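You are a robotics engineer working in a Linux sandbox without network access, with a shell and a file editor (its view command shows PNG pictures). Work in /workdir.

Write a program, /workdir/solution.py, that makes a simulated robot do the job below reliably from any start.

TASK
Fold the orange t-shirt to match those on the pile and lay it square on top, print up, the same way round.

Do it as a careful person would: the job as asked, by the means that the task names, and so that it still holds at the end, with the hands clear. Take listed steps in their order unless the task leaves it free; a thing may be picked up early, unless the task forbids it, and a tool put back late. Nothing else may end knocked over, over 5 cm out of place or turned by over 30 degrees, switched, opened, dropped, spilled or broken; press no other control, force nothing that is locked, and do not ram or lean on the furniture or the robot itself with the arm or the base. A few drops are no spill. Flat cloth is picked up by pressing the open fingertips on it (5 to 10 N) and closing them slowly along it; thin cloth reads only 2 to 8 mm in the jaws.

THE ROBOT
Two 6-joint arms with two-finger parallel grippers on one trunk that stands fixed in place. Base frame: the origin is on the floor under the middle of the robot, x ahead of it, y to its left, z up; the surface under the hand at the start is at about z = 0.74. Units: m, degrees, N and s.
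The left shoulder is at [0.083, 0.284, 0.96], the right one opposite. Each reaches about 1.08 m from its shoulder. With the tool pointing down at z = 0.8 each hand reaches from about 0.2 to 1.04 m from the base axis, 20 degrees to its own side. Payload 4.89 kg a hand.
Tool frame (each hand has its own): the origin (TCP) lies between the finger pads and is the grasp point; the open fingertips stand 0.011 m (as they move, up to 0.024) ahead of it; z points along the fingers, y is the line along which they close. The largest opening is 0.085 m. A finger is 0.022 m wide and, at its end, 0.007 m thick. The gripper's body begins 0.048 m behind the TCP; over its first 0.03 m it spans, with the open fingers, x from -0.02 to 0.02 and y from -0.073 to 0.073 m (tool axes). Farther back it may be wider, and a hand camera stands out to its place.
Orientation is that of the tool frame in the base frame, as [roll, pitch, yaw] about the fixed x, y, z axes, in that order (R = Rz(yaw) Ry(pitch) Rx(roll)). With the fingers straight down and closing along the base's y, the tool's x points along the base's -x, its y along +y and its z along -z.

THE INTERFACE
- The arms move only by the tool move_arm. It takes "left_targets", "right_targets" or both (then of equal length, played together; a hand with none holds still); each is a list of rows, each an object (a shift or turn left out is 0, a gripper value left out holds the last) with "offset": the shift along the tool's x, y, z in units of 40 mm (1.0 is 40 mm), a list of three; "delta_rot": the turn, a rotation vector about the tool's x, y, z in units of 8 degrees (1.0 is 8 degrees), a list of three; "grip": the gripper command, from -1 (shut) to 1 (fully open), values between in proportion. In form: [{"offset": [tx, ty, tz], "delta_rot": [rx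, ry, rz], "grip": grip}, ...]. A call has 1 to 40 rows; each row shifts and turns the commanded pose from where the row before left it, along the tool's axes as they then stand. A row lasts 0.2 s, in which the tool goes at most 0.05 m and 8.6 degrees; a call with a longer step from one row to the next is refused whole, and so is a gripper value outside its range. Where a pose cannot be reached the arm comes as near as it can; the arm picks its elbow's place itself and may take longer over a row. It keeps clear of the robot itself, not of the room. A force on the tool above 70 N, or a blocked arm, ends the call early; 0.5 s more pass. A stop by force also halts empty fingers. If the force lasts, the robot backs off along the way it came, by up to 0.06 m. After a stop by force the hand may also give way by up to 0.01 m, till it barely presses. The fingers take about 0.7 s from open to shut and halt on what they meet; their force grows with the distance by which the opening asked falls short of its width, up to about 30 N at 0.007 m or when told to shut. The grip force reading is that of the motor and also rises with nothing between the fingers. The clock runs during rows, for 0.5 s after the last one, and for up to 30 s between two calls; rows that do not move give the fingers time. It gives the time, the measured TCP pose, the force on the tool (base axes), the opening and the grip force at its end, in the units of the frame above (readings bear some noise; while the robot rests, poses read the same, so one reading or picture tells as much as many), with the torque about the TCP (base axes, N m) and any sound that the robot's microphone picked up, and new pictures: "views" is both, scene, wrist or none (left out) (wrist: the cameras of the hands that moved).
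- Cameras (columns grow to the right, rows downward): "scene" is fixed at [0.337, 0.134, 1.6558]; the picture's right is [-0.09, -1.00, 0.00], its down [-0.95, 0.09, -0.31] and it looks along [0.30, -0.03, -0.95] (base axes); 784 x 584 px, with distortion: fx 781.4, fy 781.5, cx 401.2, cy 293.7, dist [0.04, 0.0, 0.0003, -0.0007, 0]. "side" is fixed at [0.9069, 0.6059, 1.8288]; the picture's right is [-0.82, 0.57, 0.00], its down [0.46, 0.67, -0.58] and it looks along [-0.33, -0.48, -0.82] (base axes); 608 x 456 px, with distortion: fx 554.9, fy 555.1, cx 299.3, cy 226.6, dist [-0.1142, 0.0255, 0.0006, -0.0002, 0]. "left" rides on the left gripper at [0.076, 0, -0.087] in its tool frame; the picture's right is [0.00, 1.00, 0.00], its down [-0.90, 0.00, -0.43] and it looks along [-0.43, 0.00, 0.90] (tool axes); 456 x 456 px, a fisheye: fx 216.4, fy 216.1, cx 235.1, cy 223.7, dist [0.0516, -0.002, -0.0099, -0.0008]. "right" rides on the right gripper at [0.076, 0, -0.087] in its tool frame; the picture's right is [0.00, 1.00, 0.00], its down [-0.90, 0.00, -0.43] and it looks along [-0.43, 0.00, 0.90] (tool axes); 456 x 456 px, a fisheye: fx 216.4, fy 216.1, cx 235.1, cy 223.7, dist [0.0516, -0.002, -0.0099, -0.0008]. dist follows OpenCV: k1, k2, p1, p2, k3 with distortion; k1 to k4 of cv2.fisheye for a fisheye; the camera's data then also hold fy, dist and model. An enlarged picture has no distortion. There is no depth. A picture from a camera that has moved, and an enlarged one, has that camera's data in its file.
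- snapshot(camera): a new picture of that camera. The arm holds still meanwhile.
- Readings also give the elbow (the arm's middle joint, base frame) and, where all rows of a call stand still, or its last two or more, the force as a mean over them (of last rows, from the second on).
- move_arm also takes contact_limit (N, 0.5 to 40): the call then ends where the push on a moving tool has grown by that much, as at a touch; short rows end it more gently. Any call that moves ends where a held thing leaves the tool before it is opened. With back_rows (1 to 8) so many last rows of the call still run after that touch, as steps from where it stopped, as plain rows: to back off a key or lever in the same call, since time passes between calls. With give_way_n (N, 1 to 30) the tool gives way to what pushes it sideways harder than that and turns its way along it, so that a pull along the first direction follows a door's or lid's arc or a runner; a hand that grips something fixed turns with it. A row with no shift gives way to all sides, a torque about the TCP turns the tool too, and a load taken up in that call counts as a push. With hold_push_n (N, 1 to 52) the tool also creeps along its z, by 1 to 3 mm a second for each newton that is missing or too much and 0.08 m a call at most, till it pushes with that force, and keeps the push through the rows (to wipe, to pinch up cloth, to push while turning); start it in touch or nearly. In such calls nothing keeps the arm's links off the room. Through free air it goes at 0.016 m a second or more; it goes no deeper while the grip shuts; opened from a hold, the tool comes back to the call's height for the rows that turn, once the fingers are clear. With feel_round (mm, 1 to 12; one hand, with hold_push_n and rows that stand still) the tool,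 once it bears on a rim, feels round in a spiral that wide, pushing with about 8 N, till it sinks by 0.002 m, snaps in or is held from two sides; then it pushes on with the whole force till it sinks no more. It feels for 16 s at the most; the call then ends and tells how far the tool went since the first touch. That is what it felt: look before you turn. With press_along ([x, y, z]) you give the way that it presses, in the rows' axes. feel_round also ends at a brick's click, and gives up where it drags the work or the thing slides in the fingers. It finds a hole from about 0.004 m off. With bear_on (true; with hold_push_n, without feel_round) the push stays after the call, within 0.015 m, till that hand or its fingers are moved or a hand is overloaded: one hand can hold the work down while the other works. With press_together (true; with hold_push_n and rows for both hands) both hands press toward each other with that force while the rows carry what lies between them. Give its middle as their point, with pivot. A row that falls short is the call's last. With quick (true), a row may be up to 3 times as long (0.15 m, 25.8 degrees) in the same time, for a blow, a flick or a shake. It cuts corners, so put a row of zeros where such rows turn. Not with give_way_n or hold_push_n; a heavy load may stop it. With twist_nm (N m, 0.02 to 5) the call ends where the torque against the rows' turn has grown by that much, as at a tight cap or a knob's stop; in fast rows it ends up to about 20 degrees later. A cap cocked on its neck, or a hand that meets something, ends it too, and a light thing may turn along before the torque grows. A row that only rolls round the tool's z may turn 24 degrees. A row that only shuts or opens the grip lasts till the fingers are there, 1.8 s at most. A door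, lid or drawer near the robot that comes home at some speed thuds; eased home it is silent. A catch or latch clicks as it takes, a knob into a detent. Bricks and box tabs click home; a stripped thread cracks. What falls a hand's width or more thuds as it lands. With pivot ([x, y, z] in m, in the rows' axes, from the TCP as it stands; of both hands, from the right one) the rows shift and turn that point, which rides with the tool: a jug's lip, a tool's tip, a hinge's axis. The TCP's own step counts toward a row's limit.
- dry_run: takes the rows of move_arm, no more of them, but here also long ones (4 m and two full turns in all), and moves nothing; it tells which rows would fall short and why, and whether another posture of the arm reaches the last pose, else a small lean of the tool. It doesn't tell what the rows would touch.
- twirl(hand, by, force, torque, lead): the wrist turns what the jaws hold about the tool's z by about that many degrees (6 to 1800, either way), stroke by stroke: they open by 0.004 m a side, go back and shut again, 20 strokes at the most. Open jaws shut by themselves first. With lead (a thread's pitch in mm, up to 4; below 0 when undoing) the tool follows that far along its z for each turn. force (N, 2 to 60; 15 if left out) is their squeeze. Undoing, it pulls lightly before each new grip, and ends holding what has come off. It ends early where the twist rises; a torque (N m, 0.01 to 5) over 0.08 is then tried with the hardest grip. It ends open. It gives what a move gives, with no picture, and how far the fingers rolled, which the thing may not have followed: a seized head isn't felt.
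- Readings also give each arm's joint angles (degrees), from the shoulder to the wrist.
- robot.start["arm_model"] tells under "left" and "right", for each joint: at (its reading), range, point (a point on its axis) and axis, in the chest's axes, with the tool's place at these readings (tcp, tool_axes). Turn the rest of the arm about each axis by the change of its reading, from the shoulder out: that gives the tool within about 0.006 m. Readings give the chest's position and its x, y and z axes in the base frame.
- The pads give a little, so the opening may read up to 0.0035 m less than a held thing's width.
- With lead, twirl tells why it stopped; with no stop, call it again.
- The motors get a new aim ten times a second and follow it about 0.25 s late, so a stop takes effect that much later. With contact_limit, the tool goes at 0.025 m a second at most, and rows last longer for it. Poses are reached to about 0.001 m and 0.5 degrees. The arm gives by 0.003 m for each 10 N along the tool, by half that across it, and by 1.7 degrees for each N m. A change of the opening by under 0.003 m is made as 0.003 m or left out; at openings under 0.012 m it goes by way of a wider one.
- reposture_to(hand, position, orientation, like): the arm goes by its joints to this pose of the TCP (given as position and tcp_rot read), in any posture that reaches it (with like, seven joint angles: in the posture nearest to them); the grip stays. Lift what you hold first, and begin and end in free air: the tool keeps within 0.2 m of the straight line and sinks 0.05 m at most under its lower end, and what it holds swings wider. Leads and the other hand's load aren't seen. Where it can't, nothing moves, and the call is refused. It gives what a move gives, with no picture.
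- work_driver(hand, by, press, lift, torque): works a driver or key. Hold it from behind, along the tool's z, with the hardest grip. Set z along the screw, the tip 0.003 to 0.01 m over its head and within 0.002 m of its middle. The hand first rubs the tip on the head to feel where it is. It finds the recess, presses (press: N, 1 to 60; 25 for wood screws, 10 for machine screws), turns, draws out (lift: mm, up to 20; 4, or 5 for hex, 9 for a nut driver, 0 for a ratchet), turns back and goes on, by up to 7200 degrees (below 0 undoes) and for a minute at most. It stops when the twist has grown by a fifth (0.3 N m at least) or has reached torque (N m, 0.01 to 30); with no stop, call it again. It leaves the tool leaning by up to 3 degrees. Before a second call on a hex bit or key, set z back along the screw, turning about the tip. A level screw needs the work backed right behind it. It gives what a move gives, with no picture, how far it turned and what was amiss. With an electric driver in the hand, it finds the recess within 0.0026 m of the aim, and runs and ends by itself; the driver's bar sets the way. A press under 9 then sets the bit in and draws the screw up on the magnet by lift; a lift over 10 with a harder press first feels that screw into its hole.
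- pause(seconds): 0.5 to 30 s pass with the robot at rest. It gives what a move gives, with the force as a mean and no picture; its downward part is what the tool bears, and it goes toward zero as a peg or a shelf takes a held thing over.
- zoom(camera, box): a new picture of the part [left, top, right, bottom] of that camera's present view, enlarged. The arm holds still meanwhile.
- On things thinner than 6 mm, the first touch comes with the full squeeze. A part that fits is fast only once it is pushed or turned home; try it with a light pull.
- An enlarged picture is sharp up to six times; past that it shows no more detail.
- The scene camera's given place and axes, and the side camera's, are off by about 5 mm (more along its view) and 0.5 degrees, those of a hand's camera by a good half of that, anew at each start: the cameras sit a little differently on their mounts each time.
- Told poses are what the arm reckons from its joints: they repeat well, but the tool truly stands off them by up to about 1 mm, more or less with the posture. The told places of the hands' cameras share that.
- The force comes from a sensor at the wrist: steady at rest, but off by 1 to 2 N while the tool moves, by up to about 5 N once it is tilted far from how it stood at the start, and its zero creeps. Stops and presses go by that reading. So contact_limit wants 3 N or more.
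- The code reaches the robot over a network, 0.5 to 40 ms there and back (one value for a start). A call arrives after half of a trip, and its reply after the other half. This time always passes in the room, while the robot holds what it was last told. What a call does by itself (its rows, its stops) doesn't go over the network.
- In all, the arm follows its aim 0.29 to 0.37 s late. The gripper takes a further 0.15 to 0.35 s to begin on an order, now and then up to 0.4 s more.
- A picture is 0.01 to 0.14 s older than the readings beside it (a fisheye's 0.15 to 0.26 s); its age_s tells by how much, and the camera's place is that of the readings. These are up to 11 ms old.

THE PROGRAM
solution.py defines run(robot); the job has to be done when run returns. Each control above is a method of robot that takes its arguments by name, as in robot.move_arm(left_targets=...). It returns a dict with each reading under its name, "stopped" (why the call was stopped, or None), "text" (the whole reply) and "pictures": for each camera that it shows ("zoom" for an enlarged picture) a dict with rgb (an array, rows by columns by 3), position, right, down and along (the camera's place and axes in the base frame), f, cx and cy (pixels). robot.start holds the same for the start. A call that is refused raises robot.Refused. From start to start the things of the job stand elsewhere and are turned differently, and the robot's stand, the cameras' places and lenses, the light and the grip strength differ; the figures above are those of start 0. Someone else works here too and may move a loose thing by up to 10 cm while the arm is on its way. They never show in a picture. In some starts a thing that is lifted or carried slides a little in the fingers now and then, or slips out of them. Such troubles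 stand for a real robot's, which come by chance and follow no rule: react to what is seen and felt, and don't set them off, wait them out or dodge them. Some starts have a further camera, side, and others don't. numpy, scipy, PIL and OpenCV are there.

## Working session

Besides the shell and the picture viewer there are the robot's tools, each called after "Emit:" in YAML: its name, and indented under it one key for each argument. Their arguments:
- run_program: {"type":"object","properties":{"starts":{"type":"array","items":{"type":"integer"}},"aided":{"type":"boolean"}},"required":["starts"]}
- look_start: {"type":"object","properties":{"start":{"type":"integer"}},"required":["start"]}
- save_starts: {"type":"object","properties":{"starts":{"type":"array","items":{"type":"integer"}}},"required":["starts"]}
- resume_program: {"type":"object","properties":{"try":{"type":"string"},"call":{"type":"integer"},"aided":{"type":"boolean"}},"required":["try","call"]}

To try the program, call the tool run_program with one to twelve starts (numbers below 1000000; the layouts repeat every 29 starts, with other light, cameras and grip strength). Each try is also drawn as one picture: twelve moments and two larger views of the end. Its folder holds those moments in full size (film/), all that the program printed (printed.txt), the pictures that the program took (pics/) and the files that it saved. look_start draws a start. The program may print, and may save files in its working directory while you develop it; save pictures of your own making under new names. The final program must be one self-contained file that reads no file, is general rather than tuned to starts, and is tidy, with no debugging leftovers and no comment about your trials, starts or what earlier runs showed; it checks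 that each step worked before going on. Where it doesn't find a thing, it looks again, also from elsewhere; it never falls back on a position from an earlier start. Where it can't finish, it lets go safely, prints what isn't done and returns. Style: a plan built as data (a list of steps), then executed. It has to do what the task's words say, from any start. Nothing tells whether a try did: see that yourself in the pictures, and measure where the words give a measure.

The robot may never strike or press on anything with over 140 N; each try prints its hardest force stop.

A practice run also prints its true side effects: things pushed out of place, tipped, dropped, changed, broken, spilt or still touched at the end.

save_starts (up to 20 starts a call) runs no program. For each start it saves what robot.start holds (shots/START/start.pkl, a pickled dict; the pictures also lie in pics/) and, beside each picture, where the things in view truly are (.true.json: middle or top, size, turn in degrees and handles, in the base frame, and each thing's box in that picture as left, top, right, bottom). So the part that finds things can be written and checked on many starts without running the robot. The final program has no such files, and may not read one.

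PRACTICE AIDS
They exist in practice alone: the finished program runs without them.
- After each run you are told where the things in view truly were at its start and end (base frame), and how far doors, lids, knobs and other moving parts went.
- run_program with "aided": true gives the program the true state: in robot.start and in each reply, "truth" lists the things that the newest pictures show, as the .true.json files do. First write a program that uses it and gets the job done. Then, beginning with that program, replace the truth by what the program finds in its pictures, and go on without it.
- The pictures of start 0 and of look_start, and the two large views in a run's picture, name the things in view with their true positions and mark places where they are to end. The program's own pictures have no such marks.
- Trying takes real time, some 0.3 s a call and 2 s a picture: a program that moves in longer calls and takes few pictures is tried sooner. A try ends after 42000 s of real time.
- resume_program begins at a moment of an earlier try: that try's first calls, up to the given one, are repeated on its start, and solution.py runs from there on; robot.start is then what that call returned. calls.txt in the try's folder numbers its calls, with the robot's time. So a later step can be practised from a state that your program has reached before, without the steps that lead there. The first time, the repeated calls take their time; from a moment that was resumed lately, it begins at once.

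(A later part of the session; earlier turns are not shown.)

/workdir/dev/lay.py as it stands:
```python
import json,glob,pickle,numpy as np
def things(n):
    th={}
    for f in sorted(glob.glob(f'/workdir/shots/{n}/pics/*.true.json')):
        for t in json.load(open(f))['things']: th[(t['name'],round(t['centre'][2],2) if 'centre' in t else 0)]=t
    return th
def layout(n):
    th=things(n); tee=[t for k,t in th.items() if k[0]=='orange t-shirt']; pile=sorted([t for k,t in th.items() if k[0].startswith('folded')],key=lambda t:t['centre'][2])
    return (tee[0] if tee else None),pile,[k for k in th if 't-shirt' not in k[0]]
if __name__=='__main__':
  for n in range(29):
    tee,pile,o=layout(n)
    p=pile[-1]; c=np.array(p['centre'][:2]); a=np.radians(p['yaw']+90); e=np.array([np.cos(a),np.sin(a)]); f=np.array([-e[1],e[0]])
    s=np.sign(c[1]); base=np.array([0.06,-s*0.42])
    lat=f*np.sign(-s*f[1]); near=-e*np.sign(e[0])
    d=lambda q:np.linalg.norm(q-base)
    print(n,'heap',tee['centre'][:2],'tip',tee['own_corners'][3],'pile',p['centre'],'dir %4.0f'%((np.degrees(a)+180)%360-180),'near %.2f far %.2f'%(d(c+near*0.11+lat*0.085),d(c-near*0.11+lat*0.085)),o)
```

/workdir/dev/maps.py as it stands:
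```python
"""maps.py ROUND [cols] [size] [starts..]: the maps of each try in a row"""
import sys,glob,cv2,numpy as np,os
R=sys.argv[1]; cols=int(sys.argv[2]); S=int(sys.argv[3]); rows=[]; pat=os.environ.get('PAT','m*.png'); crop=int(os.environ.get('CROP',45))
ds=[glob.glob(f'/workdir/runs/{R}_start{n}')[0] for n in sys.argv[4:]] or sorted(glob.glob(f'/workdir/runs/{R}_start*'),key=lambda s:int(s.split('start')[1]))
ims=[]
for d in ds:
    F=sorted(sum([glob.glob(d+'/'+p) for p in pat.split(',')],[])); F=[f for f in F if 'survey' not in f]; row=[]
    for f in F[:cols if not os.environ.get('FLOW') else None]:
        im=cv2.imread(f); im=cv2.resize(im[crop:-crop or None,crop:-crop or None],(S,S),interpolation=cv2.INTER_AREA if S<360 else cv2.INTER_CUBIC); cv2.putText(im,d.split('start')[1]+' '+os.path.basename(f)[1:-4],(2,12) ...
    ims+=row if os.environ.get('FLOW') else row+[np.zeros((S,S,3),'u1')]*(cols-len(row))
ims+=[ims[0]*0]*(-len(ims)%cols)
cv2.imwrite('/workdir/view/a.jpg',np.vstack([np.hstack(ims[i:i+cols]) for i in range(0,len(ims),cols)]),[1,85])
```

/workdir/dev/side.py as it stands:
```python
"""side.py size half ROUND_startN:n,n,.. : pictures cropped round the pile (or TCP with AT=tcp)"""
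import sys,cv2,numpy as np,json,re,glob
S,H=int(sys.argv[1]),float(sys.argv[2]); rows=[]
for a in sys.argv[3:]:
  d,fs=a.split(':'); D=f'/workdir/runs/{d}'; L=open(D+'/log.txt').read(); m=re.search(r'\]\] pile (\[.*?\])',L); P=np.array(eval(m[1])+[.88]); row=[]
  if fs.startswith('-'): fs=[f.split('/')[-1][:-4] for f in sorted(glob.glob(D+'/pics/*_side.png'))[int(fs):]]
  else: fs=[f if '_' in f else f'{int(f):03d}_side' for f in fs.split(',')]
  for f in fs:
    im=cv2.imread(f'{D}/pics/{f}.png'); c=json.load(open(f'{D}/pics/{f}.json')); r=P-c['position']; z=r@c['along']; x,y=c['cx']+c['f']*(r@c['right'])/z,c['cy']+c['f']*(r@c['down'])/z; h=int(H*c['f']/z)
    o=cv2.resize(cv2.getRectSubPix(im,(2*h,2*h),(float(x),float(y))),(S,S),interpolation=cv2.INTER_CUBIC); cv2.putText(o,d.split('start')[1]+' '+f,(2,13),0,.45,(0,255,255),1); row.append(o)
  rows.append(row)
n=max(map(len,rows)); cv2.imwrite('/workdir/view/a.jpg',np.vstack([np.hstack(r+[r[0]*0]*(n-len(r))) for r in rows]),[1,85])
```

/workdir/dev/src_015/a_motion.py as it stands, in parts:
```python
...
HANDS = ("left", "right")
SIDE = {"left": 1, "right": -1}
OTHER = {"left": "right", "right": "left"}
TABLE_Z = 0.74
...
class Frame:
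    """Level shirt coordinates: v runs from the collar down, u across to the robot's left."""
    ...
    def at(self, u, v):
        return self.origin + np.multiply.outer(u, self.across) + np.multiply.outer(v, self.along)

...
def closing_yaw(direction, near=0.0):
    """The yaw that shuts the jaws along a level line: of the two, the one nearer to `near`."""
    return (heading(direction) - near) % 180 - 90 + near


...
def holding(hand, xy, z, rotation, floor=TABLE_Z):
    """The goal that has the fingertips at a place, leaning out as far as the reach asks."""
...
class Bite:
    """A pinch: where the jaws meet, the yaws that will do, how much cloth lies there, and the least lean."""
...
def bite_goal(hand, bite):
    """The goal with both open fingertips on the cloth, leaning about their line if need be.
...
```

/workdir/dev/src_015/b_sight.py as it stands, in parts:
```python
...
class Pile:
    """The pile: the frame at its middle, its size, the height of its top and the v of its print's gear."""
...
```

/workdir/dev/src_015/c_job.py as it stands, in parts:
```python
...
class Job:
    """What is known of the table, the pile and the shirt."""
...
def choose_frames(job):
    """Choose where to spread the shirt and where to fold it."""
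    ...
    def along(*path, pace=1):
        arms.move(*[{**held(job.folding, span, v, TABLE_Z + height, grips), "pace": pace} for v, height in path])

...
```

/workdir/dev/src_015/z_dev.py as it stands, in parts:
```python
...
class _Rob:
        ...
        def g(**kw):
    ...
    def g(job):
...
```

```bash
cd /workdir && cat > dev/fr.py <<'E'
"""frames of all layouts from the truth"""
import sys,types,pickle,os; sys.path.insert(0,'/workdir/dev')
import lay,kin
exec(''.join(open(f'/workdir/src/{f}.py').read() for f in ('a_motion','b_sight','c_job')))
TAB=eval(open('/workdir/dev/tables.txt').read())
def jobs():
    for n in range(29):
        p=lay.layout(n)[1][-1]; j=Job.__new__(Job); j.table=np.array(TAB[n]); j.pile=Pile(Frame(np.array(p['centre'][:2]),(p['yaw']-90+180)%360-180),.215,.24,.802,0.)
        j.pile_hand,j.free_hand=HANDS if p['centre'][1]>0 else HANDS[::-1]; choose_frames(j); yield n,j
def gapof(goals):
    C={h:kin.ik(h,g.position,g.rotation.as_matrix())[2] for h,g in goals.items()}; return kin.gap(C['left'],C['right'])
E
cat > dev/g1.py <<'E'
from fr import *
opts=[(90,30),(0,0),(0,20),(0,30),(0,45),(30,30),(45,30),(45,45),(30,45)]
print(opts)
for n,j in jobs():
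    s=j.folding; row=[]
    for phi,lean in opts:
        worst=(9,); q=[]
        for side in HANDS:
            out=SIDE[side]; sh=OTHER[side] if s.along[0]>0 else side
            yaw=closing_yaw(s.across)-SIDE[sh]*phi*(sh!=side)
            B={sh:Bite(s.at(out*.24,.135),(yaw,),lean=lean*(sh!=side)),OTHER[sh]:Bite(s.at(out*.16,.45),(closing_yaw(s.across),))}
            E={sh:s.at(out*.02,.13),OTHER[sh]:s.at(out*.055,.45)}
            try: G={h:bite_goal(h,b) for h,b in B.items()}
            except Setback: worst=(-9,0,0); break
            worst=min(worst,gapof({h:g[0] for h,g in G.items()}),gapof({h:g[0]._replace(position=g[0].position-g[0].rotation.apply([0,0,.11])) for h,g in G.items()}))
            for p in (.3,.5,.7,1):
                worst=min(worst,gapof({h:holding(h,B[h].point+p*(E[h]-B[h].point),TABLE_Z+.02+.42*np.linalg.norm(E[h]-B[h].point)*np.sin(np.pi*p),G[h][1]) for h in B}))
        row.append('%4.0f(%d%d)'%(worst[0]*1e3,*worst[1:]))
    print('%2d'%n,np.round(s.origin,2),'%4d'%s.angle,*row)
E
cd dev && python3 g1.py
```

```text
[(90, 30), (0, 0), (0, 20), (0, 30), (0, 45), (30, 30), (45, 30), (45, 45), (30, 45)]
 0 [0.43 0.16]    0   96(15)   -4(04)  -32(51)  -49(51)  -15(05)   -8(05)   16(15)   57(05)    3(05)
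 1 [ 0.83 -0.09]  180   93(50)   93(50)   93(50)   93(50)   93(50)   93(50)   93(50)   93(50)   93(50)
 2 [0.53 0.02]    0   65(54)   -5(25)  -38(14)  -67(15)  -60(15)  -23(15)   28(15)   45(15)    9(15)
 3 [0.48 0.11]   -5   65(14)  -81(14)  -79(14)  -77(15)  -68(05)  -95(15)  -64(15)  -13(15)  -49(15)
 4 [0.37 0.12]    0  111(45)  -11(25)  -22(51)   -6(05)  -11(05)    3(05)   39(05)   76(05)   13(05)
 5 [0.4  0.16]  -10   83(15)  -27(25)  -15(15)  -12(15)   -3(05)  -10(15)    1(15)   31(05)   -5(05)
 6 [ 0.74 -0.23]  160   48(50)   48(50)   48(50)   48(50)   48(50)   48(50)   48(50)   48(50)   48(50)
 7 [0.58 0.01]    0   14(45)   -7(52)    3(25)    0(14)  -40(15)   45(15)   62(54)   74(15)   29(51)
 8 [0.48 0.15]    0   77(54)  -19(04)  -42(14)  -68(15)  -48(05)  -45(05)  -32(15)   18(15)  -12(05)
 9 [0.39 0.12]   -5  101(15)  -33(25)   -8(15)  -15(05)  -13(05)   -4(05)   25(05)   63(05)    6(05)
10 [0.52 0.02]    0   75(45)   -5(25)  -35(41)  -70(51)  -58(51)  -16(15)   32(15)   57(51)   17(51)
11 [0.48 0.2 ]   -5   56(14) -9000(00) -9000(00) -9000(00) -9000(00)  -58(15)  -51(15)  -16(15)  -36(15)
12 [0.36 0.06]    0  115(45)    8(25)   -3(50)  -14(50)  -30(05)   19(05)   62(05)  112(05)   47(05)
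13 [ 0.79 -0.01]  180  110(50)  110(50)  110(50)  110(50)  110(50)  110(50)  110(50)  110(50)  110(50)
14 [0.53 0.02]    0   65(54)   -5(25)  -38(14)  -67(15)  -60(15)  -23(15)   28(15)   45(15)    9(15)
15 [0.53 0.09]    0   45(54)  -52(14)  -53(14)  -80(15)  -66(15)  -55(15)  -11(15)   27(15)  -19(15)
16 [0.38 0.22]    0  100(15) -9000(00) -9000(00) -9000(00) -9000(00)    9(05)   20(05)   28(05)  -10(05)
17 [0.36 0.17]  -10   94(15)  -22(25)   10(15)    4(05)    2(05)    5(05)   19(05)   30(05)   -6(05)
18 [0.47 0.05]    0  101(14)  -11(14)  -64(15)  -74(51)  -42(05)  -47(15)  -10(15)   48(15)   11(15)
19 [ 0.75 -0.18]  160   88(50)   88(50)   88(50)   88(50)   88(50)   88(50)   88(50)   88(50)   88(50)
20 [0.35 0.16]  -10   98(15)  -22(25)   13(15)    2(04)    0(05)    8(05)   20(05)   33(05)   -8(05)
21 [ 0.85 -0.12]  180   84(40)   84(40)   84(40)   84(40)   84(40)   84(40)   84(40)   84(40)   84(40)
22 [ 0.79 -0.01]  180  110(50)  110(50)  110(50)  110(50)  110(50)  110(50)  110(50)  110(50)  110(50)
23 [ 0.82 -0.04]  180  106(50)  106(50)  106(50)  106(50)  106(50)  106(50)  106(50)  106(50)  106(50)
24 [0.38 0.07]    0  114(45)   -0(25)  -15(51)  -18(50)  -21(05)   15(05)   56(05)  106(05)   42(05)
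25 [0.53 0.03]    0   66(54)   -6(25)  -35(14)  -63(15)  -63(15)  -24(15)   25(15)   46(15)   13(15)
26 [0.38 0.19]  -20   68(15) -9000(00) -9000(00) -9000(00) -9000(00)   -5(05)    1(15)   15(05)   -3(05)
27 [0.35 0.07]    0  114(45)    8(25)    1(50)  -11(05)  -29(05)   16(05)   59(05)  105(05)   39(05)
28 [0.43 0.12]    0  104(15)  -18(25)  -57(51)  -61(51)  -18(05)   -7(05)   20(15)   71(15)   16(05)
```

```bash
cd /workdir && ls runs | grep -E "^01[1-4]" | tr '\n' ' '; echo; ls runs/012_start0 runs/013_start* -d; ls runs/012_start0/*.png runs/011_start0/*.png | xargs -n1 basename | tr '\n' ' '; PAT='m*.png' python3 dev/maps.py 012 11 170 0 4 5 9 13 19 2>&1 | tail -1
```

```text
011_start0 011_start13 011_start16 011_start19 011_start21 011_start24 011_start26 011_start28 011_start4 011_start5 011_start6 011_start9 012_start0 012_start13 012_start16 012_start19 012_start21 012_start24 012_start26 012_start28 012_start4 012_start5 012_start6 012_start9 013_start1 013_start10 013_start12 013_start15 013_start17 013_start2 013_start22 013_start23 013_start25 013_start27 013_start3 013_start7 014_start1 014_start10 014_start12 014_start15 014_start17 014_start2 014_start22 014_start25 014_start27 014_start3 014_start6 014_start7 
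runs/012_start0
runs/013_start1
runs/013_start10
runs/013_start12
runs/013_start15
runs/013_start17
runs/013_start2
runs/013_start22
runs/013_start23
runs/013_start25
runs/013_start27
runs/013_start3
runs/013_start7
film.png m005_survey.png m007_take_tip.png m015_take_opposite_tip.png m024_spread.png m038_pull_straight.png m051_check_flat.png m054_pull_straight.png m067_check_flat.png m070_pull_straight.png m083_check_flat.png m086_pull_straight.png m099_check_flat.png film.png m005_survey.png m007_take_tip.png m015_take_opposite_tip.png m025_lay_out.png m045_check_flat.png m058_even_sides.png m071_even_sides.png m081_take_bundle.png m999_stack.png 
```

View /workdir/view/a.jpg

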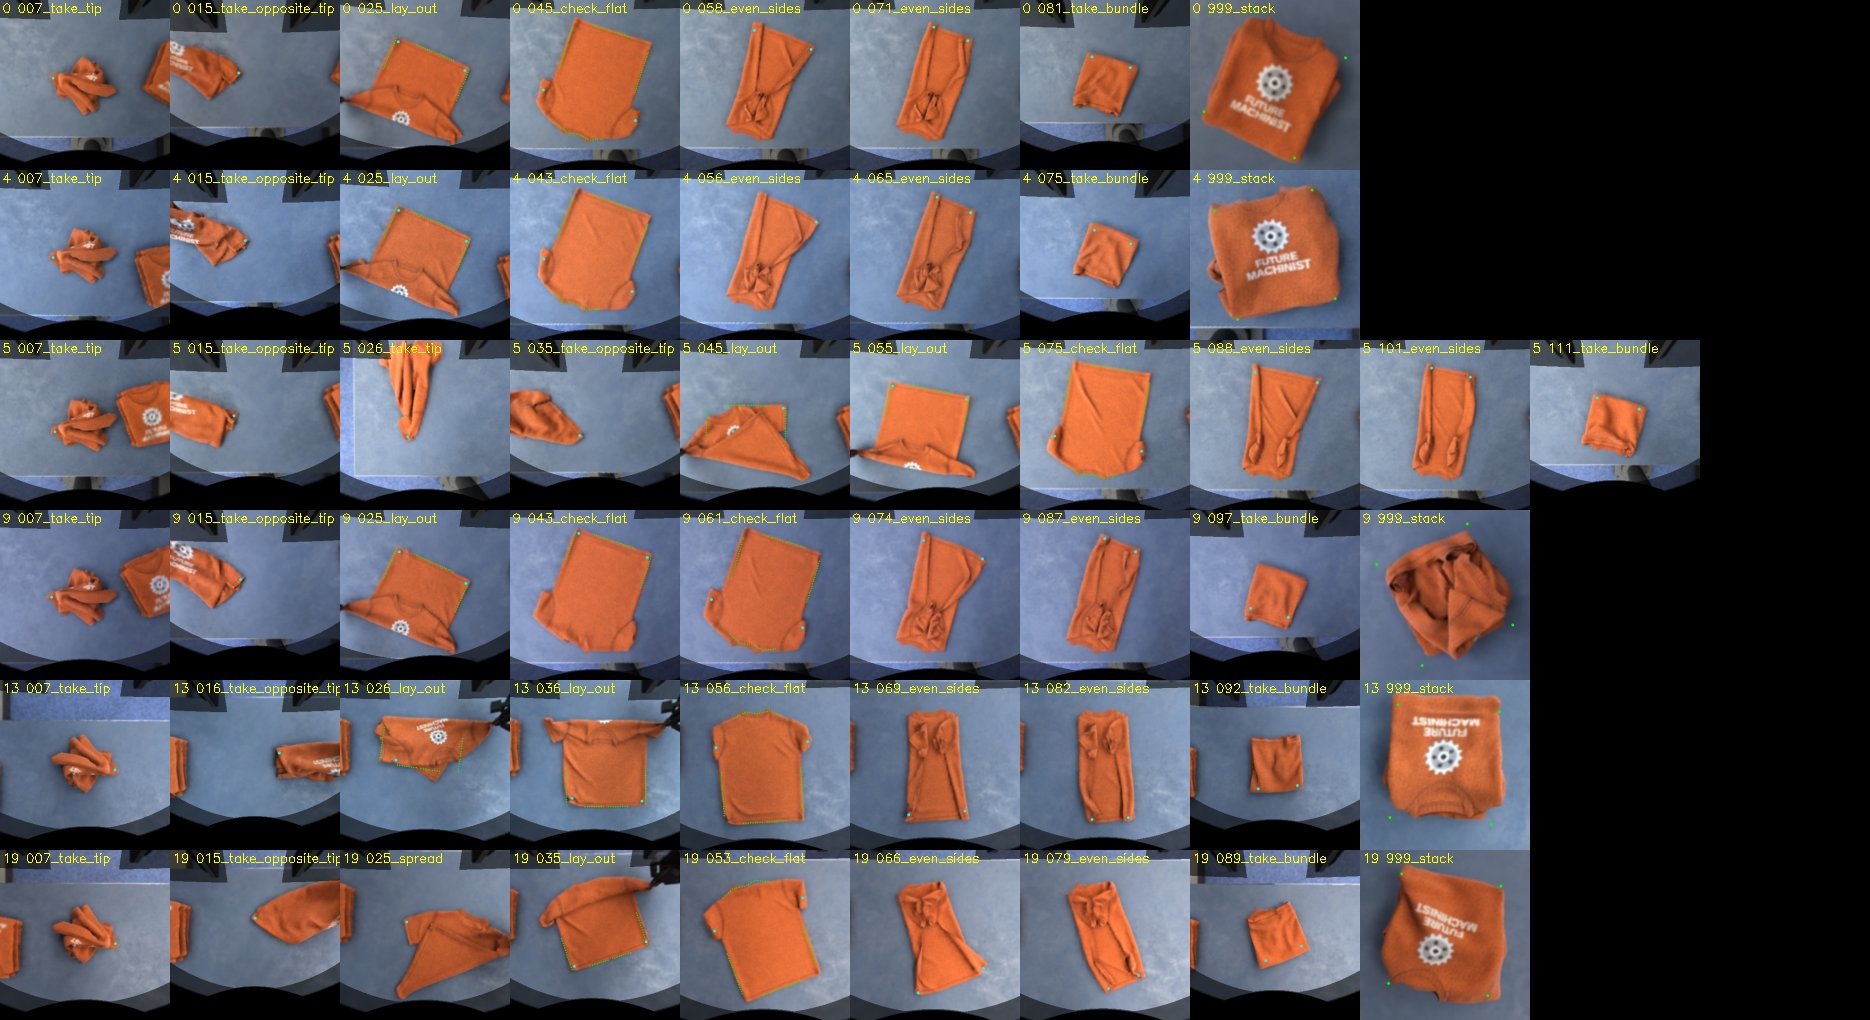

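```bash
cd /workdir && for s in 1 10 17 12 7; do echo "== $s"; grep -E "^==|tee " runs/015_start$s/log.txt | awk '/^==/{s=$2} /tee/{print s,$NF}' | tail -12 | tr '\n' ';'; echo; done; ls runs/015_start1/pics | tail -22 | grep png | tr '\n' ' '; ls runs/015_start1/film | tr '\n' ' '; python3 dev/side.py 420 .2 015_start1:-4 015_start10:-4 015_start17:-4 2>&1 | tail -1
```

```text
== 1
take_opposite_tip 0.996;see_hem 0.766;check_flat 0.766;fold_first_side 0.766;fold_second_side 0.783;even_sides 0.783;fold_hem 0.783;draw_pile_near 0.776;draw_pile_near 0.776;take_bundle 0.776;check_stack 0.84;check_stack 0.84;
== 10
take_opposite_tip 0.995;see_hem 0.769;check_flat 0.763;fold_first_side 0.763;fold_second_side 0.781;even_sides 0.781;fold_hem 0.781;draw_pile_near 0.785;draw_pile_near 0.785;take_bundle 0.785;check_stack 0.842;check_stack 0.842;
== 17
take_opposite_tip 0.991;see_hem 0.775;check_flat 0.77;fold_first_side 0.77;fold_second_side 0.781;even_sides 0.781;fold_hem 0.781;draw_pile_near 0.786;draw_pile_near 0.786;take_bundle 0.786;check_stack 0.844;check_stack 0.844;
== 12
take_opposite_tip 0.994;see_hem 0.772;check_flat 0.769;fold_first_side 0.769;fold_second_side 0.776;even_sides 0.778;fold_hem 0.778;draw_pile_near 0.781;draw_pile_near 0.781;take_bundle 0.781;check_stack 0.847;check_stack 0.847;
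== 7
draw_pile_near 0.796;draw_pile_near 0.796;draw_pile_near 0.796;take_bundle 0.796;check_stack 0.841;check_stack 0.841;return_pile 0.841;return_pile 0.841;return_pile 0.84;return_pile 0.84;check_stack 0.84;check_stack 0.84;
082_right.png 085_scene.png 086_scene.png 087_scene.png 088_scene.png 089_scene.png 090_scene.png 091_scene.png 092_scene.png 094_left.png 096_left.png 00_0s.png 01_24s.png 02_38s.png 03_47s.png 04_66s.png 05_85s.png 06_101s.png 07_120s.png 08_139s.png 09_147s.png 10_154s.png 11_165s.png 
```

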